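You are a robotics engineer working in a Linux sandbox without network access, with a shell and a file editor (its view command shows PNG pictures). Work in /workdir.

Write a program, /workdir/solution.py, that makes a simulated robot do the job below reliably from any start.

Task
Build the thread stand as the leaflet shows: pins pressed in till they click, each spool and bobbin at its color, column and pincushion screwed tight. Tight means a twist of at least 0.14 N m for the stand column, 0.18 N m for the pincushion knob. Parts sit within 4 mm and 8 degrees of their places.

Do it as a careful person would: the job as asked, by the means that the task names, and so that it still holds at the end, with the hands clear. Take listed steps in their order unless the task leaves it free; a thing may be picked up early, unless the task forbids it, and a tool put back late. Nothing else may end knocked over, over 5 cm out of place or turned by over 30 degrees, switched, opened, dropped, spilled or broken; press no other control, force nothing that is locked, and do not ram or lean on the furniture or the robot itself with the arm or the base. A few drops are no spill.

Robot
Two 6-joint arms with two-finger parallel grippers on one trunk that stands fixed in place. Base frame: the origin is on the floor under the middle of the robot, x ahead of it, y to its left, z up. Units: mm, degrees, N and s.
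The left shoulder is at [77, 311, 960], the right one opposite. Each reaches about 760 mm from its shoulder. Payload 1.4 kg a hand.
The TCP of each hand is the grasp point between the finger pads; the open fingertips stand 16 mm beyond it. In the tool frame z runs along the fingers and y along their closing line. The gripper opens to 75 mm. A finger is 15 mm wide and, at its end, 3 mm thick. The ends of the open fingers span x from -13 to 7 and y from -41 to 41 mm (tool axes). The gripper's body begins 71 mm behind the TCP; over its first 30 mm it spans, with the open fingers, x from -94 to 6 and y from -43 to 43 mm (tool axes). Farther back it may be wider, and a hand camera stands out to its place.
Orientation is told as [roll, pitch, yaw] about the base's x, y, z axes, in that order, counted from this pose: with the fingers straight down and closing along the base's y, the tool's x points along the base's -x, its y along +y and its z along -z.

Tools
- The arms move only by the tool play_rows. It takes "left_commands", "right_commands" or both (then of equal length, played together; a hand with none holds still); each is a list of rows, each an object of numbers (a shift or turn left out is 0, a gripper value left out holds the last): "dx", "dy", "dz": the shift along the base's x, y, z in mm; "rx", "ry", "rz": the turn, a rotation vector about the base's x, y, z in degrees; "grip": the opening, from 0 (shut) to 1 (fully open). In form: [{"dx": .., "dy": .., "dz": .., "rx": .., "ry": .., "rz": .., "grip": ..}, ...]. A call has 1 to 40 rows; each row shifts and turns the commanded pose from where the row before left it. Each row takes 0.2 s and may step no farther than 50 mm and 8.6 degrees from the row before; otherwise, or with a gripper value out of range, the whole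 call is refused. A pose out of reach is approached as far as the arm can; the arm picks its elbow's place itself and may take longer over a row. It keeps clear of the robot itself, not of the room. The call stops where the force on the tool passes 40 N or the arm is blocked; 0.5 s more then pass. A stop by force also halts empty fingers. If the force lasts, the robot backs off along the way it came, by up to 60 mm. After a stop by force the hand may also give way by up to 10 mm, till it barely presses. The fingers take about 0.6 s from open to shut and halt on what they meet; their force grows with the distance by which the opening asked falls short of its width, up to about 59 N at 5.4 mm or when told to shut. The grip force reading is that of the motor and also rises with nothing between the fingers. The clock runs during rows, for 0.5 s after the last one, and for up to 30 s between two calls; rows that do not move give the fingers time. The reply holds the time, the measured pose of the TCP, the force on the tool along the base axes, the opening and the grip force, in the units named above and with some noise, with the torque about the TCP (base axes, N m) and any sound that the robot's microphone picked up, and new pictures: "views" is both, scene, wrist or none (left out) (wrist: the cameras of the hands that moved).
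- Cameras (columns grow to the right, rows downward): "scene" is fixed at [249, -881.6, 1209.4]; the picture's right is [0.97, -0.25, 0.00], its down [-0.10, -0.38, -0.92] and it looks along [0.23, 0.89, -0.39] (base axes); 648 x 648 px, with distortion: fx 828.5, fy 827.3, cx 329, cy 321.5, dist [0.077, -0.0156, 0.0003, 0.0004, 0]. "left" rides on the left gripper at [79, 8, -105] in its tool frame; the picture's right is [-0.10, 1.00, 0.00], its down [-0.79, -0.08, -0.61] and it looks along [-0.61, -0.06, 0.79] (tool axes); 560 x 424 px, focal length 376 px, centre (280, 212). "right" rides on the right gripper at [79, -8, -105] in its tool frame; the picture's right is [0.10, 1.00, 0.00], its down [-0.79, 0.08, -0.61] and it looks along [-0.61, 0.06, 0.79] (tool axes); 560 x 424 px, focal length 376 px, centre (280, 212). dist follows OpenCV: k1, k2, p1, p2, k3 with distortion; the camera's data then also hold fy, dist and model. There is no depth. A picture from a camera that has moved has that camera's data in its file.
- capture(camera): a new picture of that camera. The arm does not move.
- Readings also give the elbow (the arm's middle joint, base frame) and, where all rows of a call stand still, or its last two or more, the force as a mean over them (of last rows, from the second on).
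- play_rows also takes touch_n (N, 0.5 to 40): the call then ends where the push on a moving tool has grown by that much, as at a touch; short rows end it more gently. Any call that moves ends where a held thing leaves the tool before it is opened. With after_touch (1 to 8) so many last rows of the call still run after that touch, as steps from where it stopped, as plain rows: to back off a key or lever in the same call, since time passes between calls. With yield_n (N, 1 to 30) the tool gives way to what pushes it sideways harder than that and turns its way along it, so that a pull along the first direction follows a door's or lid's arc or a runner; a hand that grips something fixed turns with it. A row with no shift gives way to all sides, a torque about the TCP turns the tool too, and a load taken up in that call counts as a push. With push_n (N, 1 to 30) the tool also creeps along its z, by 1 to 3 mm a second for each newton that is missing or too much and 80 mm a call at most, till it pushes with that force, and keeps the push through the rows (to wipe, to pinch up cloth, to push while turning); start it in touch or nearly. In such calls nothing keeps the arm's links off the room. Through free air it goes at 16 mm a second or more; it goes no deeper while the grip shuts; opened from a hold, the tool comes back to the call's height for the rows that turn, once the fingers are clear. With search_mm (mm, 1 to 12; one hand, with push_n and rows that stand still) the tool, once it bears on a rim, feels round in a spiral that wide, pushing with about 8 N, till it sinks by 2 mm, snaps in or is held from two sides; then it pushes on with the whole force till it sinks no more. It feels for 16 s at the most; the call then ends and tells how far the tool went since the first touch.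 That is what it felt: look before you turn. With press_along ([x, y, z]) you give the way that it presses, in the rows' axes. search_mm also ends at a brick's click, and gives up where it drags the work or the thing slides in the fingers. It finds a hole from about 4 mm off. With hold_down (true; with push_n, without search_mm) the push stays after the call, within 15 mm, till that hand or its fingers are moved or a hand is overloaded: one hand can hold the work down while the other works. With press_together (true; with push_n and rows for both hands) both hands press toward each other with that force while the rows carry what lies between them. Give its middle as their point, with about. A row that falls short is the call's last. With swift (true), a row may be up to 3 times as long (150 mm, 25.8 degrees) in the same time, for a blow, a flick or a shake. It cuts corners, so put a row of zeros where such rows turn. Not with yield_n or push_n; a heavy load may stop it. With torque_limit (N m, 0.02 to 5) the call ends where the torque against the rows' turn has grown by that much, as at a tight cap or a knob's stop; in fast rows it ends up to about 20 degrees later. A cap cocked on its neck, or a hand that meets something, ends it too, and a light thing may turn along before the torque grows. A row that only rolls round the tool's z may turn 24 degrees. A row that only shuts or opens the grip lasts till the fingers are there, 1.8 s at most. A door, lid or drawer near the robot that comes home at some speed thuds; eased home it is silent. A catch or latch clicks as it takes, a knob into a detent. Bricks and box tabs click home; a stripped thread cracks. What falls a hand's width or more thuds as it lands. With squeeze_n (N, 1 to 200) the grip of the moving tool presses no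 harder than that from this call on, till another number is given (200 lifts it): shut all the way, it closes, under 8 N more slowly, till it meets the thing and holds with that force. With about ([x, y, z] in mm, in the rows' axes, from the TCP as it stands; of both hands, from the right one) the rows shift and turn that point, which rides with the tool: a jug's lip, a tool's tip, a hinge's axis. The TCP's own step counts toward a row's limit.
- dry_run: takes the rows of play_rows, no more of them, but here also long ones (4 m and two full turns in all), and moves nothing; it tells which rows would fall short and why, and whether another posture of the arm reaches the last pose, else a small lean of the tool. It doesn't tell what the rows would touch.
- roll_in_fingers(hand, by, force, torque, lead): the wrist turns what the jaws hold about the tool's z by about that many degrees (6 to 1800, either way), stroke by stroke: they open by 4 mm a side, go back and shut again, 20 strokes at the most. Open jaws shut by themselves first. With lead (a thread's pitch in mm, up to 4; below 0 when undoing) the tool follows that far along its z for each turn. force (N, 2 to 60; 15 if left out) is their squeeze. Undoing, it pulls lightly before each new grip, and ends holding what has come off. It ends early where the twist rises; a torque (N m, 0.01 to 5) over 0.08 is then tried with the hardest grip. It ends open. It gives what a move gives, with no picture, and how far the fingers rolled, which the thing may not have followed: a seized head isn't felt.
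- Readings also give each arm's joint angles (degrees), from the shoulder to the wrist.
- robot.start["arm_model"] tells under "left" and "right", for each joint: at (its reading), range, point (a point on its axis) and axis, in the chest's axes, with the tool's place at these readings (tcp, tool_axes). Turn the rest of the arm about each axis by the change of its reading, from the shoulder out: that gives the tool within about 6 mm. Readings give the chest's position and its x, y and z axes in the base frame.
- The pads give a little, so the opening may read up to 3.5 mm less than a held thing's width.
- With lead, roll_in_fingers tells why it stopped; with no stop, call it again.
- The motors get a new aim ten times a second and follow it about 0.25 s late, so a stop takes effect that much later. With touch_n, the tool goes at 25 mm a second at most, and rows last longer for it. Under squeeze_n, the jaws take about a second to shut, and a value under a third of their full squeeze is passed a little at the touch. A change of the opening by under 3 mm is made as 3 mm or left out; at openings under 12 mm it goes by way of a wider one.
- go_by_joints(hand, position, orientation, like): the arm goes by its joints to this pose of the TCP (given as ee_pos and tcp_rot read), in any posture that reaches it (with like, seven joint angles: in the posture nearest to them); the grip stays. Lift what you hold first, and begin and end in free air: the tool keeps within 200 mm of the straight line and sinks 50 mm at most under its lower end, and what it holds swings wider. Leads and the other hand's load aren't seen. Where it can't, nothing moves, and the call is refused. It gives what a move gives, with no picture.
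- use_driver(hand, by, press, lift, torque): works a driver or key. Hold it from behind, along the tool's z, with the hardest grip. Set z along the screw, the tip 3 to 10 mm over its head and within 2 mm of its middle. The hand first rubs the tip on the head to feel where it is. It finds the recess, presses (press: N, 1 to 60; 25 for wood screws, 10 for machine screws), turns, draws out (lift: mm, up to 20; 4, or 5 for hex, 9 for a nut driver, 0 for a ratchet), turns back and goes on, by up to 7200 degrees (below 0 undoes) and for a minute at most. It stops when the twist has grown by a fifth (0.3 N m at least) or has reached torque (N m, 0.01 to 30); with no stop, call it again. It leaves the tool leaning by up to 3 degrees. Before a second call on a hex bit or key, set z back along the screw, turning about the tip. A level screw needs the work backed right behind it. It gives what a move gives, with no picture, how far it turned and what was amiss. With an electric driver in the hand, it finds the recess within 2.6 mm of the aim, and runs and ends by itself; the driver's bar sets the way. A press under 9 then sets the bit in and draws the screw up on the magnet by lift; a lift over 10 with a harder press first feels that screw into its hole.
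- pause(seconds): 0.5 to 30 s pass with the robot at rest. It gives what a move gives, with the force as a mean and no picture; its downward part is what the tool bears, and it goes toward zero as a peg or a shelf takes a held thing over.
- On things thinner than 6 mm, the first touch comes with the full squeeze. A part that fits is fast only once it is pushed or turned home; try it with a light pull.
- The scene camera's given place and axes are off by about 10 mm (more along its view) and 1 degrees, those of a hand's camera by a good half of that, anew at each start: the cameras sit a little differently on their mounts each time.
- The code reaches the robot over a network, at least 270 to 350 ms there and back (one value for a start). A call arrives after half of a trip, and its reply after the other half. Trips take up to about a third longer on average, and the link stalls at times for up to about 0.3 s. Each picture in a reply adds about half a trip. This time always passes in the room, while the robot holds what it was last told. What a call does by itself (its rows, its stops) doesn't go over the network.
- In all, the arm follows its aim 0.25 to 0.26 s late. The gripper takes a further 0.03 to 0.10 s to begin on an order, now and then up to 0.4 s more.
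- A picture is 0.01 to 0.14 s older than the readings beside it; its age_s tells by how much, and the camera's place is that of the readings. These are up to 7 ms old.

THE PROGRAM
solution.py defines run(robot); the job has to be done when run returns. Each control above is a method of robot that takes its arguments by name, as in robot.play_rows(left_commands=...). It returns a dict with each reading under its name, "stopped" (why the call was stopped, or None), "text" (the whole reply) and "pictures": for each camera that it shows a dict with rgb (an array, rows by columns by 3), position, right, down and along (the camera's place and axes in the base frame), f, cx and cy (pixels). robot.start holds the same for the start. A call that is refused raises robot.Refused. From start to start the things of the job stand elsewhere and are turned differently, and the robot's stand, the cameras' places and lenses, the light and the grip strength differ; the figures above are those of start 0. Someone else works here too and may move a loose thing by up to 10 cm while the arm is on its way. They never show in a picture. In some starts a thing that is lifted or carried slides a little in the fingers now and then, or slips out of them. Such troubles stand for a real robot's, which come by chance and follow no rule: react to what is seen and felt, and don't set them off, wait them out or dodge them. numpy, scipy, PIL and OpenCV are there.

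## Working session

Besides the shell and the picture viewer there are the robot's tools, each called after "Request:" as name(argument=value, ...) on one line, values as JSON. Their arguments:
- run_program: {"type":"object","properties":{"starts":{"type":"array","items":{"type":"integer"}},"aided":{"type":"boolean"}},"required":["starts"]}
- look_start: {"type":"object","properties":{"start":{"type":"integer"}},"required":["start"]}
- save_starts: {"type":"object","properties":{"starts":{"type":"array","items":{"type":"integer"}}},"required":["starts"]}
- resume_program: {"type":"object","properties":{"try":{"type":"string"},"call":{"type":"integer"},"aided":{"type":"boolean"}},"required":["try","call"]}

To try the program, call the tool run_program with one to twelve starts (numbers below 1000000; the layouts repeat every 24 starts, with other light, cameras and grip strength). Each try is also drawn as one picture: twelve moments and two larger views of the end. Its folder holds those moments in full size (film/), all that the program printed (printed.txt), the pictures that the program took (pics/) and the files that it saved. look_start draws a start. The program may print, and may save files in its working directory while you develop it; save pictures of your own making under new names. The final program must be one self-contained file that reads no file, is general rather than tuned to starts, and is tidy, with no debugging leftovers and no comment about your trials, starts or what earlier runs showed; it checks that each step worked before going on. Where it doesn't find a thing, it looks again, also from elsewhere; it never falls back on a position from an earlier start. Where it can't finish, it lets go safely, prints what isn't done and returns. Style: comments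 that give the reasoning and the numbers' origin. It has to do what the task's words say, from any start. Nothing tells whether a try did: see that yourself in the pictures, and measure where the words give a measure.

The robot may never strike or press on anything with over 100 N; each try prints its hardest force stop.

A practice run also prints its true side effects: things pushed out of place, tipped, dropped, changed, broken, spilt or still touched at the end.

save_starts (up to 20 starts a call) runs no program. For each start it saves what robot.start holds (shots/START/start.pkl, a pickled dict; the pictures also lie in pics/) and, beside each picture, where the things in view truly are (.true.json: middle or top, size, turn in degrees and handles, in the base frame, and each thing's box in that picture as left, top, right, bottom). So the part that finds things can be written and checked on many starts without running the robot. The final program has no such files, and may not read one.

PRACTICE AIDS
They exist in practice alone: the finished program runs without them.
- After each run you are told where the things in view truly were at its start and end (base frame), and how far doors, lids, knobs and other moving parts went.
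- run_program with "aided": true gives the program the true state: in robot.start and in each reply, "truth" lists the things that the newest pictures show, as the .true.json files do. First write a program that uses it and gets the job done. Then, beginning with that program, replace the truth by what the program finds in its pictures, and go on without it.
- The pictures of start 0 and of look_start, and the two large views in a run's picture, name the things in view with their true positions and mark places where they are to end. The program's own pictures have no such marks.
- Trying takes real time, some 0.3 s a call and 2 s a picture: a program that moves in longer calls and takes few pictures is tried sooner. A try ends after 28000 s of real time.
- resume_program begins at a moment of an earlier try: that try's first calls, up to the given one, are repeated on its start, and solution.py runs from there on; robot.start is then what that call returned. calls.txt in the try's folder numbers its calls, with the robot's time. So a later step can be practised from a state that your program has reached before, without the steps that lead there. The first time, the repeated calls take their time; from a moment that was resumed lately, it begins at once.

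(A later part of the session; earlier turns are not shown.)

Request:
run_program(starts=[149,176,168,170,171,174,178,179,180,183,190,191], aided=true)

```text
start 149: the program ran to its end; ended at 2500 s after 1039 calls; force stops 0; side effects: none; picture: runs/046_start149/film.png
truly, at the start (base frame, mm): thread stand base middle [620.0, 9.0, 767.0], turned 16.0 degrees; embroidery spool middle [648.0, 288.0, 772.0], turned 16.0 degrees; bobbin middle [480.0, 240.0, 764.0], turned 90.0 degrees; embroidery spool middle [525.0, 214.0, 780.0], turned 135.0 degrees; bobbin middle [516.0, 337.0, 764.0], turned 100.0 degrees; embroidery spool middle [629.0, 185.0, 780.0], turned -37.0 degrees; bobbin middle [495.0, 421.0, 756.0], turned 83.0 degrees; embroidery spool middle [593.0, 422.0, 772.0], turned -53.0 degrees; bobbin middle [454.0, 321.0, 764.0], turned 72.0 degrees; embroidery spool middle [589.0, 233.0, 780.0], turned 16.0 degrees; bobbin middle [492.0, 167.0, 764.0], turned 34.0 degrees; notions dish middle [448.0, -151.0, 765.0], turned -131.0 degrees; thimble middle [544.0, -374.0, 769.0], turned 179.0 degrees; spool pin middle [568.0, -191.0, 799.0], turned 88.0 degrees; spool pin middle [566.0, -228.0, 799.0], turned 88.0 degrees; spool pin middle [565.0, -265.0, 799.0], turned 88.0 degrees
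truly, at the end (base frame, mm): thread stand base middle [476.0, -8.0, 767.0], turned -35.0 degrees; embroidery spool middle [419.0, -3.0, 794.0], turned -24.0 degrees; bobbin middle [419.0, -3.0, 823.0], turned -154.0 degrees; embroidery spool middle [451.0, 44.0, 794.0], turned 100.0 degrees; bobbin middle [451.0, 44.0, 823.0], turned -161.0 degrees; embroidery spool middle [508.0, 39.0, 794.0], turned -106.0 degrees; bobbin middle [508.0, 39.0, 823.0], turned 173.0 degrees; embroidery spool middle [532.0, -12.0, 794.0], turned 79.0 degrees; embroidery spool middle [499.0, -58.0, 794.0], turned 153.0 degrees; bobbin middle [499.0, -59.0, 823.0], turned 164.0 degrees; notions dish middle [475.0, -8.0, 875.0], turned -68.0 degrees; thimble middle [443.0, -53.0, 783.0], turned -151.0 degrees; spool pin middle [452.0, 44.0, 798.0], turned 108.0 degrees; spool pin middle [419.0, -2.0, 798.0], turned 95.0 degrees; spool pin middle [500.0, -59.0, 797.0], turned 125.0 degrees; stand column middle [476.0, -8.0, 827.0], turned 91.0 degrees

start 176: the program ran to its end; ended at 2340 s after 1000 calls; force stops 0; side effects: none; picture: runs/046_start176/film.png
truly, at the start (base frame, mm): thread stand base middle [525.0, -6.0, 767.0], turned -164.0 degrees; embroidery spool middle [500.0, 300.0, 780.0], turned 90.0 degrees; bobbin middle [381.0, 219.0, 764.0], turned -18.0 degrees; embroidery spool middle [440.0, 180.0, 780.0], turned 90.0 degrees; bobbin middle [421.0, 274.0, 764.0], turned 163.0 degrees; embroidery spool middle [500.0, 180.0, 780.0], turned 90.0 degrees; bobbin middle [381.0, 419.0, 756.0], turned -42.0 degrees; embroidery spool middle [547.0, 399.0, 772.0], turned -112.0 degrees; bobbin middle [354.0, 301.0, 764.0], turned 60.0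 degrees; embroidery spool middle [556.0, 240.0, 763.0], turned 91.0 degrees; bobbin middle [368.0, 142.0, 760.0], turned -37.0 degrees; notions dish middle [348.0, -143.0, 765.0], turned 53.0 degrees; thimble middle [452.0, -187.0, 769.0], turned 16.0 degrees; spool pin middle [480.0, -187.0, 799.0], turned 84.0 degrees; spool pin middle [476.0, -224.0, 799.0], turned 84.0 degrees; spool pin middle [472.0, -261.0, 799.0], turned 84.0 degrees
truly, at the end (base frame, mm): thread stand base middle [367.0, 18.0, 767.0], turned -157.0 degrees; embroidery spool middle [402.0, 63.0, 794.0], turned -15.0 degrees; bobbin middle [402.0, 64.0, 823.0], turned -49.0 degrees; embroidery spool middle [423.0, 11.0, 794.0], turned 84.0 degrees; bobbin middle [424.0, 12.0, 823.0], turned 119.0 degrees; embroidery spool middle [389.0, -34.0, 794.0], turned 63.0 degrees; bobbin middle [390.0, -34.0, 823.0], turned -129.0 degrees; embroidery spool middle [333.0, -27.0, 794.0], turned 128.0 degrees; bobbin middle [333.0, -27.0, 823.0], turned 12.0 degrees; embroidery spool middle [311.0, 25.0, 794.0], turned 129.0 degrees; bobbin middle [311.0, 25.0, 823.0], turned -59.0 degrees; notions dish middle [367.0, 19.0, 875.0], turned 94.0 degrees; thimble middle [346.0, 70.0, 783.0], turned -28.0 degrees; spool pin middle [402.0, 64.0, 798.0], turned 153.0 degrees; spool pin middle [311.0, 25.0, 798.0], turned 152.0 degrees; spool pin middle [424.0, 11.0, 798.0], turned 96.0 degrees

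start 168: the program ran to its end; ended at 2980 s after 1226 calls; force stops 0; side effects: none; picture: runs/046_start168/film.png
truly, at the start (base frame, mm): thread stand base middle [519.0, 32.0, 767.0], turned 90.0 degrees; embroidery spool middle [645.0, 345.0, 772.0], turned -174.0 degrees; bobbin middle [502.0, 237.0, 764.0], turned 46.0 degrees; embroidery spool middle [540.0, 180.0, 780.0], turned 90.0 degrees; bobbin middle [540.0, 300.0, 764.0], turned 90.0 degrees; embroidery spool middle [609.0, 186.0, 780.0], turned 144.0 degrees; bobbin middle [522.0, 343.0, 764.0], turned 87.0 degrees; embroidery spool middle [564.0, 424.0, 763.0], turned -175.0 degrees; bobbin middle [451.0, 285.0, 764.0], turned 88.0 degrees; embroidery spool middle [616.0, 241.0, 780.0], turned 177.0 degrees; bobbin middle [480.0, 180.0, 764.0], turned 90.0 degrees; notions dish middle [519.0, -137.0, 765.0], turned -131.0 degrees; thimble middle [522.0, -342.0, 769.0], turned -97.0 degrees; spool pin middle [609.0, -200.0, 799.0], turned 73.0 degrees; spool pin middle [598.0, -236.0, 799.0], turned 73.0 degrees; spool pin middle [587.0, -271.0, 799.0], turned 73.0 degrees
truly, at the end (base frame, mm): thread stand base middle [413.0, 5.0, 767.0], turned -6.0 degrees; embroidery spool middle [361.0, -18.0, 794.0], turned 163.0 degrees; bobbin middle [361.0, -18.0, 823.0], turned -48.0 degrees; embroidery spool middle [366.0, 39.0, 794.0], turned 51.0 degrees; bobbin middle [367.0, 39.0, 823.0], turned -11.0 degrees; embroidery spool middle [418.0, 61.0, 794.0], turned 60.0 degrees; bobbin middle [418.0, 61.0, 823.0], turned -1.0 degrees; embroidery spool middle [464.0, 29.0, 794.0], turned 91.0 degrees; bobbin middle [465.0, 29.0, 823.0], turned 3.0 degrees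; embroidery spool middle [459.0, -27.0, 794.0], turned 33.0 degrees; bobbin middle [459.0, -28.0, 823.0], turned 25.0 degrees; notions dish middle [413.0, 5.0, 875.0], turned -76.0 degrees; thimble middle [407.0, -51.0, 783.0], turned -44.0 degrees; spool pin middle [459.0, -28.0, 798.0], turned -21.0 degrees; spool pin middle [465.0, 29.0, 798.0], turned 16.0 degrees; spool pin middle [361.0, -18.0, 798.0], turned 14.0 degrees

start 170: the program ran to its end; ended at 2326 s after 978 calls; force stops 0; side effects: none; picture: runs/046_start170/film.png
truly, at the start (base frame, mm): thread stand base middle [512.0, 116.0, 767.0], turned -98.0 degrees; embroidery spool middle [484.0, 433.0, 780.0], turned -135.0 degrees; bobbin middle [372.0, 339.0, 764.0], turned -40.0 degrees; embroidery spool middle [429.0, 313.0, 780.0], turned 66.0 degrees; bobbin middle [420.0, 405.0, 764.0], turned -159.0 degrees; embroidery spool middle [505.0, 274.0, 780.0], turned 92.0 degrees; bobbin middle [411.0, 517.0, 756.0], turned 166.0 degrees; embroidery spool middle [461.0, 518.0, 763.0], turned -176.0 degrees; bobbin middle [382.0, 391.0, 764.0], turned 92.0 degrees; embroidery spool middle [503.0, 334.0, 780.0], turned 92.0 degrees; bobbin middle [345.0, 232.0, 760.0], turned -49.0 degrees; notions dish middle [400.0, -56.0, 765.0], turned -49.0 degrees; thimble middle [363.0, -266.0, 769.0], turned -5.0 degrees; spool pin middle [482.0, -76.0, 799.0], turned 90.0 degrees; spool pin middle [482.0, -113.0, 799.0], turned 90.0 degrees; spool pin middle [482.0, -150.0, 799.0], turned 90.0 degrees
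truly, at the end (base frame, mm): thread stand base middle [372.0, 97.0, 767.0], turned -90.0 degrees; embroidery spool middle [343.0, 147.0, 794.0], turned 154.0 degrees; bobbin middle [343.0, 147.0, 823.0], turned -81.0 degrees; embroidery spool middle [400.0, 148.0, 794.0], turned -36.0 degrees; bobbin middle [400.0, 147.0, 823.0], turned 158.0 degrees; embroidery spool middle [429.0, 98.0, 794.0], turned 75.0 degrees; bobbin middle [429.0, 98.0, 823.0], turned 101.0 degrees; embroidery spool middle [400.0, 49.0, 794.0], turned -94.0 degrees; bobbin middle [400.0, 49.0, 823.0], turned 32.0 degrees; embroidery spool middle [343.0, 49.0, 794.0], turned -7.0 degrees; bobbin middle [344.0, 49.0, 823.0], turned -57.0 degrees; notions dish middle [372.0, 98.0, 875.0], turned -76.0 degrees; thimble middle [314.0, 97.0, 783.0], turned 141.0 degrees; spool pin middle [401.0, 147.0, 798.0], turned 80.0 degrees; spool pin middle [429.0, 97.0, 798.0], turned 100.0 degrees; spool pin middle [344.0, 147.0, 798.0], turned 114.0 degrees

start 171: the program ran to its end; ended at 1031 s after 368 calls; force stops 0; side effects: stand pin2 is still touched; stand column is still touched; picture: runs/046_start171/film.png
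truly, at the start (base frame, mm): thread stand base middle [535.0, 5.0, 767.0], turned -95.0 degrees; embroidery spool middle [480.0, 296.0, 780.0], turned 86.0 degrees; bobbin middle [356.0, 244.0, 764.0], turned 86.0 degrees; embroidery spool middle [412.0, 180.0, 780.0], turned 86.0 degrees; bobbin middle [420.0, 300.0, 764.0], turned 86.0 degrees; embroidery spool middle [472.0, 176.0, 780.0], turned 86.0 degrees; bobbin middle [382.0, 341.0, 764.0], turned 7.0 degrees; embroidery spool middle [549.0, 338.0, 772.0], turned 16.0 degrees; bobbin middle [360.0, 304.0, 764.0], turned 86.0 degrees; embroidery spool middle [476.0, 236.0, 780.0], turned 86.0 degrees; bobbin middle [352.0, 185.0, 764.0], turned 86.0 degrees; notions dish middle [330.0, -184.0, 765.0], turned 4.0 degrees; thimble middle [456.0, -279.0, 769.0], turned -140.0 degrees; spool pin middle [489.0, -168.0, 799.0], turned 89.0 degrees; spool pin middle [488.0, -205.0, 799.0], turned 89.0 degrees; spool pin middle [487.0, -242.0, 799.0], turned 89.0 degrees
truly, at the end (base frame, mm): thread stand base middle [231.0, -425.0, 755.0], turned -151.0 degrees; embroidery spool middle [480.0, 296.0, 780.0], turned 86.0 degrees; bobbin middle [356.0, 244.0, 764.0], turned 86.0 degrees; embroidery spool middle [412.0, 180.0, 780.0], turned 86.0 degrees; bobbin middle [420.0, 300.0, 764.0], turned 86.0 degrees; embroidery spool middle [472.0, 176.0, 780.0], turned 86.0 degrees; bobbin middle [382.0, 341.0, 764.0], turned 7.0 degrees; embroidery spool middle [549.0, 338.0, 772.0], turned 16.0 degrees; bobbin middle [360.0, 304.0, 764.0], turned 86.0 degrees; embroidery spool middle [476.0, 236.0, 780.0], turned 86.0 degrees; bobbin middle [352.0, 185.0, 764.0], turned 86.0 degrees; notions dish middle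 [330.0, -185.0, 765.0], turned 4.0 degrees; thimble middle [456.0, -279.0, 769.0], turned -140.0 degrees; spool pin middle [230.0, -478.0, 792.0], turned 42.0 degrees; spool pin middle [255.0, -441.0, 959.0], turned 73.0 degrees; spool pin middle [489.0, -241.0, 800.0], turned 89.0 degrees

start 174: the program ran to its end; ended at 2215 s after 940 calls; force stops 0; side effects: none; picture: runs/046_start174/film.png
truly, at the start (base frame, mm): thread stand base middle [552.0, 80.0, 767.0], turned -164.0 degrees; embroidery spool middle [550.0, 350.0, 780.0], turned 90.0 degrees; bobbin middle [430.0, 290.0, 764.0], turned 90.0 degrees; embroidery spool middle [494.0, 240.0, 780.0], turned -33.0 degrees; bobbin middle [490.0, 350.0, 764.0], turned 90.0 degrees; embroidery spool middle [607.0, 222.0, 763.0], turned 87.0 degrees; bobbin middle [466.0, 425.0, 764.0], turned -136.0 degrees; embroidery spool middle [557.0, 475.0, 772.0], turned 117.0 degrees; bobbin middle [430.0, 329.0, 764.0], turned -57.0 degrees; embroidery spool middle [516.0, 302.0, 780.0], turned -142.0 degrees; bobbin middle [417.0, 201.0, 764.0], turned 117.0 degrees; notions dish middle [450.0, -120.0, 765.0], turned 61.0 degrees; thimble middle [388.0, -312.0, 769.0], turned -51.0 degrees; spool pin middle [527.0, -130.0, 799.0], turned 87.0 degrees; spool pin middle [525.0, -167.0, 799.0], turned 87.0 degrees; spool pin middle [524.0, -204.0, 799.0], turned 87.0 degrees
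truly, at the end (base frame, mm): thread stand base middle [420.0, 54.0, 767.0], turned 48.0 degrees; embroidery spool middle [408.0, 0.0, 794.0], turned -39.0 degrees; bobbin middle [408.0, -1.0, 823.0], turned 18.0 degrees; embroidery spool middle [366.0, 36.0, 794.0], turned 158.0 degrees; bobbin middle [365.0, 37.0, 823.0], turned -46.0 degrees; embroidery spool middle [376.0, 93.0, 794.0], turned 106.0 degrees; bobbin middle [377.0, 93.0, 823.0], turned 76.0 degrees; embroidery spool middle [431.0, 111.0, 794.0], turned -19.0 degrees; bobbin middle [431.0, 111.0, 823.0], turned 169.0 degrees; embroidery spool middle [474.0, 73.0, 794.0], turned 72.0 degrees; notions dish middle [419.0, 55.0, 875.0], turned 159.0 degrees; thimble middle [461.0, 17.0, 783.0], turned 45.0 degrees; spool pin middle [366.0, 36.0, 798.0], turned -54.0 degrees; spool pin middle [377.0, 92.0, 798.0], turned -47.0 degrees; spool pin middle [431.0, 110.0, 798.0], turned -27.0 degrees; spool pin middle [408.0, -1.0, 798.0], turned 4.0 degrees

start 178: the program ran to its end; ended at 2597 s after 1176 calls; force stops 0; side effects: none; picture: runs/046_start178/film.png
truly, at the start (base frame, mm): thread stand base middle [510.0, 95.0, 767.0], turned -74.0 degrees; embroidery spool middle [480.0, 394.0, 780.0], turned 85.0 degrees; bobbin middle [355.0, 346.0, 764.0], turned 85.0 degrees; embroidery spool middle [409.0, 280.0, 780.0], turned 85.0 degrees; bobbin middle [420.0, 400.0, 764.0], turned 85.0 degrees; embroidery spool middle [536.0, 276.0, 764.0], turned -99.0 degrees; bobbin middle [361.0, 438.0, 764.0], turned 135.0 degrees; embroidery spool middle [544.0, 500.0, 772.0], turned -145.0 degrees; bobbin middle [352.0, 394.0, 764.0], turned -144.0 degrees; embroidery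 spool middle [496.0, 343.0, 780.0], turned 20.0 degrees; bobbin middle [342.0, 312.0, 764.0], turned -175.0 degrees; notions dish middle [383.0, -100.0, 765.0], turned -174.0 degrees; thimble middle [508.0, -288.0, 758.0], turned 17.0 degrees; spool pin middle [472.0, -85.0, 799.0], turned 98.0 degrees; spool pin middle [476.0, -121.0, 799.0], turned 98.0 degrees; spool pin middle [481.0, -158.0, 799.0], turned 98.0 degrees
truly, at the end (base frame, mm): thread stand base middle [368.0, 80.0, 767.0], turned -85.0 degrees; embroidery spool middle [334.0, 127.0, 794.0], turned 12.0 degrees; bobbin middle [335.0, 126.0, 823.0], turned 16.0 degrees; embroidery spool middle [391.0, 132.0, 794.0], turned -13.0 degrees; bobbin middle [391.0, 131.0, 823.0], turned 39.0 degrees; embroidery spool middle [424.0, 85.0, 794.0], turned -161.0 degrees; bobbin middle [424.0, 85.0, 823.0], turned 75.0 degrees; embroidery spool middle [400.0, 34.0, 794.0], turned 115.0 degrees; bobbin middle [400.0, 34.0, 823.0], turned 167.0 degrees; embroidery spool middle [343.0, 29.0, 794.0], turned -70.0 degrees; bobbin middle [344.0, 29.0, 823.0], turned 136.0 degrees; notions dish middle [368.0, 80.0, 875.0], turned 126.0 degrees; thimble middle [311.0, 74.0, 783.0], turned -88.0 degrees; spool pin middle [392.0, 131.0, 798.0], turned 118.0 degrees; spool pin middle [424.0, 85.0, 798.0], turned 89.0 degrees; spool pin middle [335.0, 126.0, 798.0], turned 122.0 degrees

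start 179: the program ran to its end; ended at 2303 s after 996 calls; force stops 0; side effects: none; picture: runs/046_start179/film.png
truly, at the start (base frame, mm): thread stand base middle [490.0, 59.0, 767.0], turned 95.0 degrees; embroidery spool middle [512.0, 350.0, 780.0], turned 167.0 degrees; bobbin middle [382.0, 284.0, 764.0], turned 85.0 degrees; embroidery spool middle [423.0, 258.0, 780.0], turned -74.0 degrees; bobbin middle [454.0, 371.0, 764.0], turned 136.0 degrees; embroidery spool middle [476.0, 240.0, 780.0], turned 61.0 degrees; bobbin middle [390.0, 472.0, 756.0], turned 7.0 degrees; embroidery spool middle [573.0, 416.0, 763.0], turned -94.0 degrees; bobbin middle [388.0, 320.0, 764.0], turned 65.0 degrees; embroidery spool middle [502.0, 288.0, 780.0], turned 170.0 degrees; bobbin middle [351.0, 236.0, 764.0], turned 58.0 degrees; notions dish middle [322.0, -110.0, 765.0], turned -162.0 degrees; thimble middle [435.0, -311.0, 769.0], turned -113.0 degrees; spool pin middle [477.0, -134.0, 799.0], turned 88.0 degrees; spool pin middle [475.0, -171.0, 799.0], turned 88.0 degrees; spool pin middle [474.0, -208.0, 799.0], turned 88.0 degrees
truly, at the end (base frame, mm): thread stand base middle [387.0, 42.0, 767.0], turned 35.0 degrees; embroidery spool middle [362.0, -9.0, 794.0], turned 29.0 degrees; bobbin middle [362.0, -10.0, 823.0], turned -65.0 degrees; embroidery spool middle [330.0, 37.0, 794.0], turned 145.0 degrees; bobbin middle [330.0, 37.0, 823.0], turned 26.0 degrees; embroidery spool middle [355.0, 89.0, 794.0], turned -127.0 degrees; bobbin middle [354.0, 88.0, 823.0], turned -120.0 degrees; embroidery spool middle [411.0, 94.0, 794.0], turned -31.0 degrees; bobbin middle [411.0, 93.0, 823.0], turned -43.0 degrees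; embroidery spool middle [443.0, 47.0, 794.0], turned 12.0 degrees; bobbin middle [443.0, 46.0, 823.0], turned -16.0 degrees; notions dish middle [387.0, 42.0, 875.0], turned 158.0 degrees; thimble middle [418.0, -5.0, 783.0], turned -6.0 degrees; spool pin middle [443.0, 46.0, 798.0], turned 59.0 degrees; spool pin middle [354.0, 89.0, 798.0], turned 90.0 degrees; spool pin middle [411.0, 93.0, 798.0], turned 50.0 degrees

start 180: the program ran to its end; ended at 2172 s after 787 calls; force stops 0; side effects: none; picture: runs/046_start180/film.png
truly, at the start (base frame, mm): thread stand base middle [587.0, 143.0, 767.0], turned -94.0 degrees; embroidery spool middle [550.0, 400.0, 780.0], turned 90.0 degrees; bobbin middle [452.0, 320.0, 764.0], turned -95.0 degrees; embroidery spool middle [497.0, 299.0, 780.0], turned 119.0 degrees; bobbin middle [490.0, 400.0, 764.0], turned 90.0 degrees; embroidery spool middle [618.0, 262.0, 764.0], turned -91.0 degrees; bobbin middle [406.0, 446.0, 764.0], turned -43.0 degrees; embroidery spool middle [576.0, 475.0, 780.0], turned 1.0 degrees; bobbin middle [430.0, 400.0, 764.0], turned 90.0 degrees; embroidery spool middle [521.0, 354.0, 780.0], turned -76.0 degrees; bobbin middle [460.0, 243.0, 760.0], turned 128.0 degrees; notions dish middle [382.0, -43.0, 765.0], turned 150.0 degrees; thimble middle [487.0, -174.0, 769.0], turned -78.0 degrees; spool pin middle [527.0, -85.0, 799.0], turned 81.0 degrees; spool pin middle [522.0, -122.0, 799.0], turned 81.0 degrees; spool pin middle [516.0, -158.0, 799.0], turned 81.0 degrees
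truly, at the end (base frame, mm): thread stand base middle [406.0, 120.0, 767.0], turned 168.0 degrees; embroidery spool middle [459.0, 138.0, 794.0], turned 82.0 degrees; bobbin middle [458.0, 138.0, 823.0], turned -120.0 degrees; embroidery spool middle [448.0, 81.0, 794.0], turned 67.0 degrees; bobbin middle [490.0, 400.0, 764.0], turned 90.0 degrees; embroidery spool middle [393.0, 65.0, 794.0], turned 95.0 degrees; bobbin middle [406.0, 446.0, 764.0], turned -42.0 degrees; embroidery spool middle [353.0, 103.0, 794.0], turned -28.0 degrees; bobbin middle [430.0, 400.0, 764.0], turned 90.0 degrees; embroidery spool middle [364.0, 159.0, 794.0], turned -108.0 degrees; bobbin middle [460.0, 243.0, 760.0], turned 128.0 degrees; notions dish middle [382.0, -43.0, 765.0], turned 150.0 degrees; thimble middle [486.0, -174.0, 769.0], turned -78.0 degrees; spool pin middle [352.0, 103.0, 798.0], turned -22.0 degrees; spool pin middle [364.0, 159.0, 798.0], turned 10.0 degrees; spool pin middle [394.0, 65.0, 798.0], turned 83.0 degrees

start 183: the program ran to its end; ended at 2475 s after 1036 calls; force stops 0; side effects: none; picture: runs/046_start183/film.png
truly, at the start (base frame, mm): thread stand base middle [617.0, -32.0, 767.0], turned -100.0 degrees; embroidery spool middle [606.0, 236.0, 780.0], turned 90.0 degrees; bobbin middle [487.0, 175.0, 764.0], turned 90.0 degrees; embroidery spool middle [528.0, 140.0, 780.0], turned -106.0 degrees; embroidery spool middle [626.0, 139.0, 780.0], turned -59.0 degrees; bobbin middle [473.0, 269.0, 764.0], turned 99.0 degrees; embroidery spool middle [592.0, 282.0, 780.0], turned 78.0 degrees; bobbin middle [486.0, 235.0, 764.0], turned 90.0 degrees; embroidery spool middle [598.0, 187.0, 780.0], turned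 77.0 degrees; bobbin middle [470.0, 91.0, 764.0], turned -151.0 degrees; notions dish middle [438.0, -184.0, 765.0], turned -141.0 degrees; thimble middle [549.0, -411.0, 769.0], turned -19.0 degrees; spool pin middle [570.0, -223.0, 799.0], turned 91.0 degrees; spool pin middle [570.0, -260.0, 799.0], turned 91.0 degrees; spool pin middle [571.0, -297.0, 799.0], turned 91.0 degrees; spool pin middle [571.0, -334.0, 799.0], turned 91.0 degrees
truly, at the end (base frame, mm): thread stand base middle [473.0, -45.0, 767.0], turned 21.0 degrees; embroidery spool middle [436.0, -90.0, 794.0], turned -120.0 degrees; bobbin middle [437.0, -90.0, 823.0], turned -118.0 degrees; embroidery spool middle [417.0, -38.0, 794.0], turned -121.0 degrees; bobbin middle [416.0, -37.0, 823.0], turned -117.0 degrees; embroidery spool middle [451.0, 7.0, 794.0], turned -114.0 degrees; bobbin middle [452.0, 7.0, 823.0], turned 21.0 degrees; embroidery spool middle [508.0, -1.0, 794.0], turned -19.0 degrees; bobbin middle [508.0, -1.0, 823.0], turned -2.0 degrees; embroidery spool middle [528.0, -55.0, 794.0], turned -127.0 degrees; bobbin middle [529.0, -54.0, 823.0], turned 113.0 degrees; notions dish middle [472.0, -45.0, 875.0], turned -11.0 degrees; thimble middle [493.0, -99.0, 783.0], turned 66.0 degrees; spool pin middle [416.0, -37.0, 798.0], turned -90.0 degrees; spool pin middle [437.0, -90.0, 798.0], turned -127.0 degrees; spool pin middle [452.0, 8.0, 798.0], turned -69.0 degrees

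start 190: the program ran to its end; ended at 2373 s after 980 calls; force stops 0; side effects: none; picture: runs/046_start190/film.png
truly, at the start (base frame, mm): thread stand base middle [518.0, 125.0, 767.0], turned -8.0 degrees; embroidery spool middle [595.0, 435.0, 780.0], turned 165.0 degrees; bobbin middle [490.0, 352.0, 764.0], turned 71.0 degrees; embroidery spool middle [526.0, 300.0, 780.0], turned -38.0 degrees; bobbin middle [549.0, 445.0, 764.0], turned 147.0 degrees; embroidery spool middle [611.0, 286.0, 780.0], turned -159.0 degrees; bobbin middle [474.0, 524.0, 756.0], turned -107.0 degrees; embroidery spool middle [573.0, 509.0, 772.0], turned 33.0 degrees; bobbin middle [495.0, 397.0, 764.0], turned -109.0 degrees; embroidery spool middle [600.0, 340.0, 780.0], turned 90.0 degrees; bobbin middle [480.0, 280.0, 764.0], turned 90.0 degrees; notions dish middle [471.0, -38.0, 765.0], turned -34.0 degrees; thimble middle [420.0, -240.0, 769.0], turned 93.0 degrees; spool pin middle [552.0, -65.0, 799.0], turned 93.0 degrees; spool pin middle [554.0, -102.0, 799.0], turned 93.0 degrees; spool pin middle [556.0, -139.0, 799.0], turned 93.0 degrees
truly, at the end (base frame, mm): thread stand base middle [489.0, 128.0, 767.0], turned -88.0 degrees; embroidery spool middle [459.0, 176.0, 794.0], turned 58.0 degrees; bobbin middle [460.0, 176.0, 823.0], turned 51.0 degrees; embroidery spool middle [517.0, 178.0, 794.0], turned -175.0 degrees; bobbin middle [516.0, 178.0, 823.0], turned 105.0 degrees; embroidery spool middle [546.0, 130.0, 794.0], turned 46.0 degrees; bobbin middle [546.0, 130.0, 823.0], turned -154.0 degrees; embroidery spool middle [521.0, 80.0, 794.0], turned 173.0 degrees; bobbin middle [520.0, 81.0, 823.0], turned -156.0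 degrees; embroidery spool middle [464.0, 78.0, 794.0], turned 121.0 degrees; bobbin middle [463.0, 78.0, 823.0], turned 58.0 degrees; notions dish middle [489.0, 129.0, 875.0], turned -22.0 degrees; thimble middle [433.0, 125.0, 783.0], turned 123.0 degrees; spool pin middle [459.0, 177.0, 798.0], turned 49.0 degrees; spool pin middle [463.0, 78.0, 798.0], turned 123.0 degrees; spool pin middle [520.0, 80.0, 798.0], turned -178.0 degrees

start 191: the program ran to its end; ended at 2420 s after 1030 calls; force stops 0; side effects: none; picture: runs/046_start191/film.png
truly, at the start (base frame, mm): thread stand base middle [511.0, 38.0, 767.0], turned 174.0 degrees; embroidery spool middle [500.0, 300.0, 780.0], turned 90.0 degrees; bobbin middle [380.0, 240.0, 764.0], turned 90.0 degrees; embroidery spool middle [449.0, 168.0, 780.0], turned -112.0 degrees; bobbin middle [399.0, 310.0, 764.0], turned 141.0 degrees; embroidery spool middle [500.0, 180.0, 780.0], turned 90.0 degrees; bobbin middle [380.0, 360.0, 764.0], turned 90.0 degrees; embroidery spool middle [541.0, 415.0, 772.0], turned -173.0 degrees; bobbin middle [361.0, 326.0, 764.0], turned -86.0 degrees; embroidery spool middle [506.0, 252.0, 780.0], turned -32.0 degrees; bobbin middle [362.0, 151.0, 764.0], turned -27.0 degrees; notions dish middle [318.0, -122.0, 762.0], turned -46.0 degrees; thimble middle [358.0, -305.0, 769.0], turned -61.0 degrees; spool pin middle [442.0, -185.0, 799.0], turned 97.0 degrees; spool pin middle [446.0, -222.0, 799.0], turned 97.0 degrees; spool pin middle [451.0, -259.0, 799.0], turned 97.0 degrees
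truly, at the end (base frame, mm): thread stand base middle [372.0, 37.0, 767.0], turned 174.0 degrees; embroidery spool middle [423.0, 59.0, 794.0], turned 26.0 degrees; bobbin middle [423.0, 60.0, 823.0], turned 62.0 degrees; embroidery spool middle [417.0, 4.0, 794.0], turned -175.0 degrees; bobbin middle [418.0, 4.0, 823.0], turned 83.0 degrees; embroidery spool middle [367.0, -20.0, 794.0], turned 40.0 degrees; bobbin middle [367.0, -20.0, 823.0], turned 2.0 degrees; embroidery spool middle [320.0, 13.0, 794.0], turned -148.0 degrees; bobbin middle [320.0, 13.0, 823.0], turned -148.0 degrees; embroidery spool middle [326.0, 69.0, 794.0], turned -87.0 degrees; bobbin middle [325.0, 69.0, 823.0], turned -51.0 degrees; notions dish middle [371.0, 36.0, 875.0], turned -8.0 degrees; thimble middle [377.0, 93.0, 783.0], turned -25.0 degrees; spool pin middle [424.0, 60.0, 798.0], turned 117.0 degrees; spool pin middle [418.0, 3.0, 798.0], turned 137.0 degrees; spool pin middle [320.0, 13.0, 798.0], turned 137.0 degrees
```

```bash
cd /workdir/runs; for s in 149 176 168 170 171 174 178 179 180 183 190 191; do echo "== $s"; tail -n 3 046_start$s/printed.txt | cut -c1-220; done
```

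```text
== 149
== 176
== 168
== 170
== 171
== 174
== 178
== 179
== 180
== 183
== 190
== 191
```

```bash
cd /workdir/runs; ls 046_start171; wc -l 046_start171/out.txt; tail -n 150 046_start171/out.txt | cut -c1-200
```

```text
calls.txt
film
film.png
maps.pkl
out.txt
pics
printed.txt
rec.pkl
solution.py
286 046_start171/out.txt
 568 c206 p65   settle 0.7 in 0
 574 c210 p65   sink 22.3: [ -2.6  -2.7 -13.8] in 4 F [-0.8 -0.1  8.3]
 576 c211 p66   held d [ 1.  -0.   0.4] turn [ 0.2 -0.  -0.1] s0.93 e42  w 3.5
 576 c211 p66   base [372.1   8.3 761.5] d [-0.6 -0.6 -0. ] yaw-0.2 s0.71 e96
 576 c211 p66   depth 2.2 bel 769.4 true 772.0 t1
 576 c211 p66   held d [-0. -0. -0.] turn [-0.1  0.   0. ] s0.90 e39  w 3.5
 576 c211 p66   base [372.1   8.3 761.5] d [-0. -0. -0.] yaw+0.0 s0.71 e96
 576 c211 p66   bears pin 2.2
 582 c215 p66   settle 0.5 in 2
 583 c216 p67   held d [-0. -0.  0.] turn [ 0.1  0.  -0. ] s0.83 e36  w 3.5
 583 c216 p67   base [372.3   8.1 762.4] d [ 0.3 -0.2  0.9] yaw+0.2 s0.74 e95
 593 c222 p67   sink 8.6: [-1.1 -0.3 -8.4] in 6 F [-3.9 -2.9  4.4]
 594 c223 p68   held d [-0. -0.  0.] turn [ 0.1  0.  -0. ] s0.70 e30  w 3.5
 594 c223 p68   base [371.9   8.1 761.5] d [-0.5  0.  -0. ] yaw+0.1 s0.71 e100
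 594 c223 p68   depth 4.7 bel 766.9 true 767.0 t1
 596 c224 p68     push 3 deep 5.7 [ 0.  -0.3] [-0.   0.  -0.1] F [ 1.1 -0.6  6.1]
 597 c225 p68     push 6 deep 7.3 [-0.6 -0.2] [-0.   0.  -0.1] F [-1.1 -0.8 11.6]
 598 c226 p68     push 9 deep 7.4 [-1.2 -0.1] [-0.1  0.   0. ] F [-1.6 -1.5 12.3]
 600 c227 p68 heard snap
 600 c227 p68     push 12 deep 11.5 [-0.5 -0.9] [-0.2  0.1 -0. ] F [-1.3 -0.6 15.4]
 601 c228 p68     push 15 deep 9.3 [ 0.4 -0.1] [ 0.1 -0.1 -0.1] F [-0.6  0.2  4.2]
 601 c228 p68 press True True 5 F [-0.6  0.2  4.2]
 601 c228 p68   lowered True 12.0 bel 759.6 true 760.0 t1
 601 c228 p68 inserted pin
 606 c231 p69   base [373.    9.  762.7] d [1.1 0.9 1.2] yaw-0.1 s0.75 e121
 606 c231 p69 height pin s0.79 t1 -0.4
 606 c231 p69 checked pin -0.4 looks 0
 611 c234 p70 ===== pin
 617 c236 p72 inspect pin [ 493.7 -201.8  798.5] -> pin [ 493.2 -202.3  799.2] t0 s0.68 e108 cpu1
 617 c236 p72 route  right lean18 d0 az13 c0.0 -> right lean18 d0 az64 c0.0 [359.3 -46.7 798. ] t0 SEAT gap 7.0 cpu4
 626 c238 p73   refit 1 d [-0.1  0.5  0. ] s0.73 e58
 626 c238 p73   refit 3 d [-0.1  0.5 -0.1] s0.68 e164
 629 c239 p74   refit 1 d [ 0.5  0.1 -0.9] s0.75 e60
 629 c239 p74   refit 4 d [ 0.4  0.1 -0.8] s0.70 e223
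 631 c240 p74   settle 1.2 in 0
 632 c241 p74   close 3.5 50.2
 634 c242 p75   held d [0.1 0.1 0.1] turn [ 0.2 -0.  -0. ] s0.90 e39  w 3.5
 638 c243 p76   base [372.8   9.3 761.7] d [-0.2  0.2  0.2] yaw-0.1 s0.87 e219
 638 c243 p76   held d [0.3 0.2 0.1] turn [ 0.3 -0.  -0.1] s0.86 e37  w 3.5
 638 c243 p76   base [372.8   9.3 761.7] d [0.  0.  0.2] yaw-0.0 s0.87 e219
 640 c244 p76   settle 0.4 in 0
 647 c248 p76   sink 20.3: [ -0.3  -1.3 -10.7] in 4 F [-4.2 -1.5  5.1]
 648 c249 p77   held d [0.2 0.1 0.1] turn [ 0.3 -0.  -0.1] s0.84 e36  w 3.5
 648 c249 p77   base [373.3   9.2 761.5] d [ 0.6 -0.1  0. ] yaw-0.0 s0.88 e193
 648 c249 p77   depth 2.3 bel 769.9 true 772.0 t2
 648 c249 p77   held d [-0. -0. -0.] turn [-0.  0.  0.] s0.80 e33  w 3.5
 648 c249 p77   base [373.3   9.2 761.5] d [ 0. -0.  0.] yaw-0.0 s0.88 e193
 648 c249 p77   bears pin 2.3
 653 c252 p77   settle 0.6 in 1
 654 c253 p78   held d [-0.   0.2  0. ] turn [ 0.4 -0.  -0.1] s0.76 e31  w 3.5
 654 c253 p78   base [372.9   9.  761.4] d [-0.4 -0.1 -0.1] yaw+0.1 s0.88 e203
 664 c259 p78   sink 11.4: [ -2.1  -0.7 -10.2] in 6 F [-1.6 -1.5  5.7]
 665 c260 p79   held d [-0.  -0.1 -0. ] turn [-0.4  0.   0.1] s0.63 e26  w 3.5
 665 c260 p79   base [372.6   9.5 761.5] d [-0.4  0.5 -0. ] yaw+0.2 s0.89 e190
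 665 c260 p79   depth 4.7 bel 767.4 true 767.0 t1
 666 c261 p79     push 3 deep 6.5 [-0.3 -0.6] [-0.1  0.1 -0.1] F [0.7 0.9 8.4]
 668 c262 p79     push 6 deep 7.6 [-0.3 -0.8] [-0.   0.1 -0.1] F [ 0.7  0.  11.1]
 669 c263 p79     push 9 deep 7.8 [-0.2 -1.3] [-0.2  0.  -0.1] F [ 0.1 -2.  16.1]
 670 c264 p79     push 12 deep 7.6 [-0.4 -1.4] [-0.2  0.  -0.3] F [-1.9 -2.4 17.4]
 671 c265 p79     push 15 deep 7.4 [-0.6 -1.5] [-0.3  0.  -0.1] F [-0.9 -1.6 20.1]
 673 c266 p79     push 18 deep 7.8 [-1.1 -2.3] [-0.4  0.1 -0.1] F [-1.3 -2.7 23.8]
 674 c267 p79     push 21 deep 8.6 [-1.5 -3.2] [-0.5  0.3 -0.2] F [-3.5 -2.5 24.8]
 675 c268 p79     push 24 deep 11.8 [-4.5 -5.1] [-0.9  0.7 -0.2] F [-1.8 -3.2 27.1]
 677 c269 p79     push 24 deep 4.7 [ 0.3 -0.4] [ 0.1 -0.1 -0.2] F [-1.7 -1.4  7.9]
 677 c269 p79 press False False 9 F [-1.7 -1.4  7.9]
 677 c269 p79   lowered False 9.0 bel 763.1 true 763.0 t1
 679 c271 p80   held d [-2.3 -0.1 -6.8] turn [-0.3 -0.   0.1] s0.78 e27 SLID w 3.5
 679 c271 p80   base [373.7   9.8 764.9] d [1.1 0.3 3.4] yaw+0.1 s0.76 e166
 684 c274 p80   settle 1.4 in 2
 689 c277 p80   sink 15.8: [-0.9 -0.4 -6.4] in 3 F [-4.5 -4.6  6.8]
 690 c278 p81   held d [0.5 0.  0.2] turn [ 0.  0. -0.] s0.78 e27  w 3.5
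 690 c278 p81   base [376.7   6.7 763.2] d [ 3.1 -3.1  1.7] yaw+4.0 s0.83 e174
 690 c278 p81   depth 1.0 bel 774.6 true 768.0 t3
 690 c278 p81   held d [-0. -0.  0.] turn [-0.  0.  0.] s0.75 e26  w 3.5
 690 c278 p81   base [376.7   6.7 763.2] d [0.  0.  1.7] yaw+0.0 s0.83 e173
 690 c278 p81   bears pin 1.0
 705 c289 p81   settle 1.3 in 10
 706 c290 p82   held d [-0.  -0.1 -0. ] turn [-0.2  0.   0.1] s0.69 e24  w 3.5
 706 c290 p82 ! sight_base the base is not where it was
 706 c290 p82 ! insert the base is not where it was
 706 c290 p82 ! advance the base is not where it was
Trouble: the base is not where it was
 711 c292 p84 ! sight_base the base is not where it was
 715 c293 p85 ! sight_base the base is not where it was
 724 c295 p86 ! sight_base the base is not where it was
 727 c296 p87 ! sight_base the base is not where it was
Trouble: the base was lost from sight
 736 c298 p88 ! sight_base the base is not where it was
 740 c299 p89 ! sight_base the base is not where it was
 749 c301 p90 ! sight_base the base is not where it was
 752 c302 p91 ! sight_base the base is not where it was
Trouble: the base was lost from sight
 762 c304 p92 ! sight_base the base is not where it was
 765 c305 p93 ! sight_base the base is not where it was
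 774 c307 p94 ! sight_base the base is not where it was
 777 c308 p95 ! sight_base the base is not where it was
Trouble: the base was lost from sight
 787 c310 p96 ! sight_base the base is not where it was
 790 c311 p97 ! sight_base the base is not where it was
 800 c313 p98 ! sight_base the base is not where it was
 803 c314 p99 ! sight_base the base is not where it was
Trouble: the base was lost from sight
 812 c316 p100 ! sight_base the base is not where it was
 816 c317 p101 ! sight_base the base is not where it was
 826 c319 p102 ! sight_base the base is not where it was
 828 c320 p103 ! sight_base the base is not where it was
Trouble: the base was lost from sight
 838 c322 p104 ! sight_base the base is not where it was
 841 c323 p105 ! sight_base the base is not where it was
 850 c325 p106 ! sight_base the base is not where it was
 853 c326 p107 ! sight_base the base is not where it was
Trouble: the base was lost from sight
 862 c328 p108 ! sight_base the base is not where it was
 866 c329 p109 ! sight_base the base is not where it was
 875 c331 p110 ! sight_base the base is not where it was
 878 c332 p111 ! sight_base the base is not where it was
Trouble: the base was lost from sight
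 887 c334 p112 ! sight_base the base is not where it was
 891 c335 p113 ! sight_base the base is not where it was
 901 c337 p114 ! sight_base the base is not where it was
 904 c338 p115 ! sight_base the base is not where it was
Trouble: the base was lost from sight
 913 c340 p116 ! sight_base the base is not where it was
 916 c341 p117 ! sight_base the base is not where it was
 926 c343 p118 ! sight_base the base is not where it was
 929 c344 p119 ! sight_base the base is not where it was
Trouble: the base was lost from sight
Giving up: too much went wrong
 938 c346 p120 ! sight_base the base is not where it was
 942 c347 p121 ! sight_base the base is not where it was
 951 c349 p122 ! sight_base the base is not where it was
 954 c350 p123 ! sight_base the base is not where it was
Trouble: the base was lost from sight
 964 c352 p124 ! sight_base the base is not where it was
 967 c353 p125 ! sight_base the base is not where it was
 977 c355 p126 ! sight_base the base is not where it was
 980 c356 p127 ! sight_base the base is not where it was
Trouble: the base was lost from sight
 989 c358 p128 ! sight_base the base is not where it was
 993 c359 p129 ! sight_base the base is not where it was
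1002 c361 p130 ! sight_base the base is not where it was
1005 c362 p131 ! sight_base the base is not where it was
Trouble: the base was lost from sight
1015 c364 p132 ! sight_base the base is not where it was
1018 c365 p133 ! sight_base the base is not where it was
1028 c367 p134 ! sight_base the base is not where it was
1030 c368 p135 ! sight_base the base is not where it was
Trouble: the base was lost from sight
Not done: pin, pin, pin, pin, red spool, yellow spool, green spool, blue spool, purple spool, red bobbin, yellow bobbin, green bobbin, blue bobbin, purple bobbin, thimble, dish, pincushion, clearing t
1030 c368 p135 END real 1586 cpu 144
```

```bash
cd /workdir/runs; for s in 149 176 168 170 171 174 178 179 180 183 190 191; do echo "== $s"; grep -v '^ *[0-9]\+ c[0-9]' 046_start$s/out.txt | uniq -c | cut -c1-160 | head -20; tail -n1 046_start$s/out.txt; done
```

```text
== 149
      1 Trouble: the red bobbin is not where it was
      1 The thread stand is built.
2500 c1039 p307 END real 5747 cpu 286
== 176
      1 Trouble: the purple spool does not show between the fingers
      1 Trouble: the left arm cannot go straight there
      1 The thread stand is built.
2339 c1000 p304 END real 5519 cpu 283
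== 168
      1 Trouble: the pin is not in its place
      1 The thread stand is built.
2980 c1226 p387 END real 5707 cpu 350
== 170
      1 The thread stand is built.
2326 c978 p298 END real 5125 cpu 282
== 171
      1 Trouble: the base is not where it was
      9 Trouble: the base was lost from sight
      1 Giving up: too much went wrong
      4 Trouble: the base was lost from sight
      1 Not done: pin, pin, pin, pin, red spool, yellow spool, green spool, blue spool, purple spool, red bobbin, yellow bobbin, green bobbin, blue bobbin, purp
1030 c368 p135 END real 1586 cpu 144
== 174
      1 The thread stand is built.
2214 c940 p289 END real 5255 cpu 278
== 178
      1 The thread stand is built.
2597 c1176 p328 END real 5614 cpu 291
== 179
      1 The thread stand is built.
2303 c996 p297 END real 5358 cpu 279
== 180
      1 Trouble: the red bobbin is not in its place
      9 Trouble: the red bobbin is nowhere to be seen
      1 Giving up: too much went wrong
      1 Not done: red bobbin, yellow bobbin, green bobbin, blue bobbin, purple bobbin, thimble, dish, pincushion
2172 c787 p354 END real 2833 cpu 236
== 183
      1 The thread stand is built.
2475 c1036 p309 END real 6524 cpu 324
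== 190
      1 The thread stand is built.
2373 c980 p304 END real 4935 cpu 288
== 191
      2 Trouble: the fingers did not close on the pin
      1 The thread stand is built.
2420 c1030 p303 END real 5800 cpu 308
```

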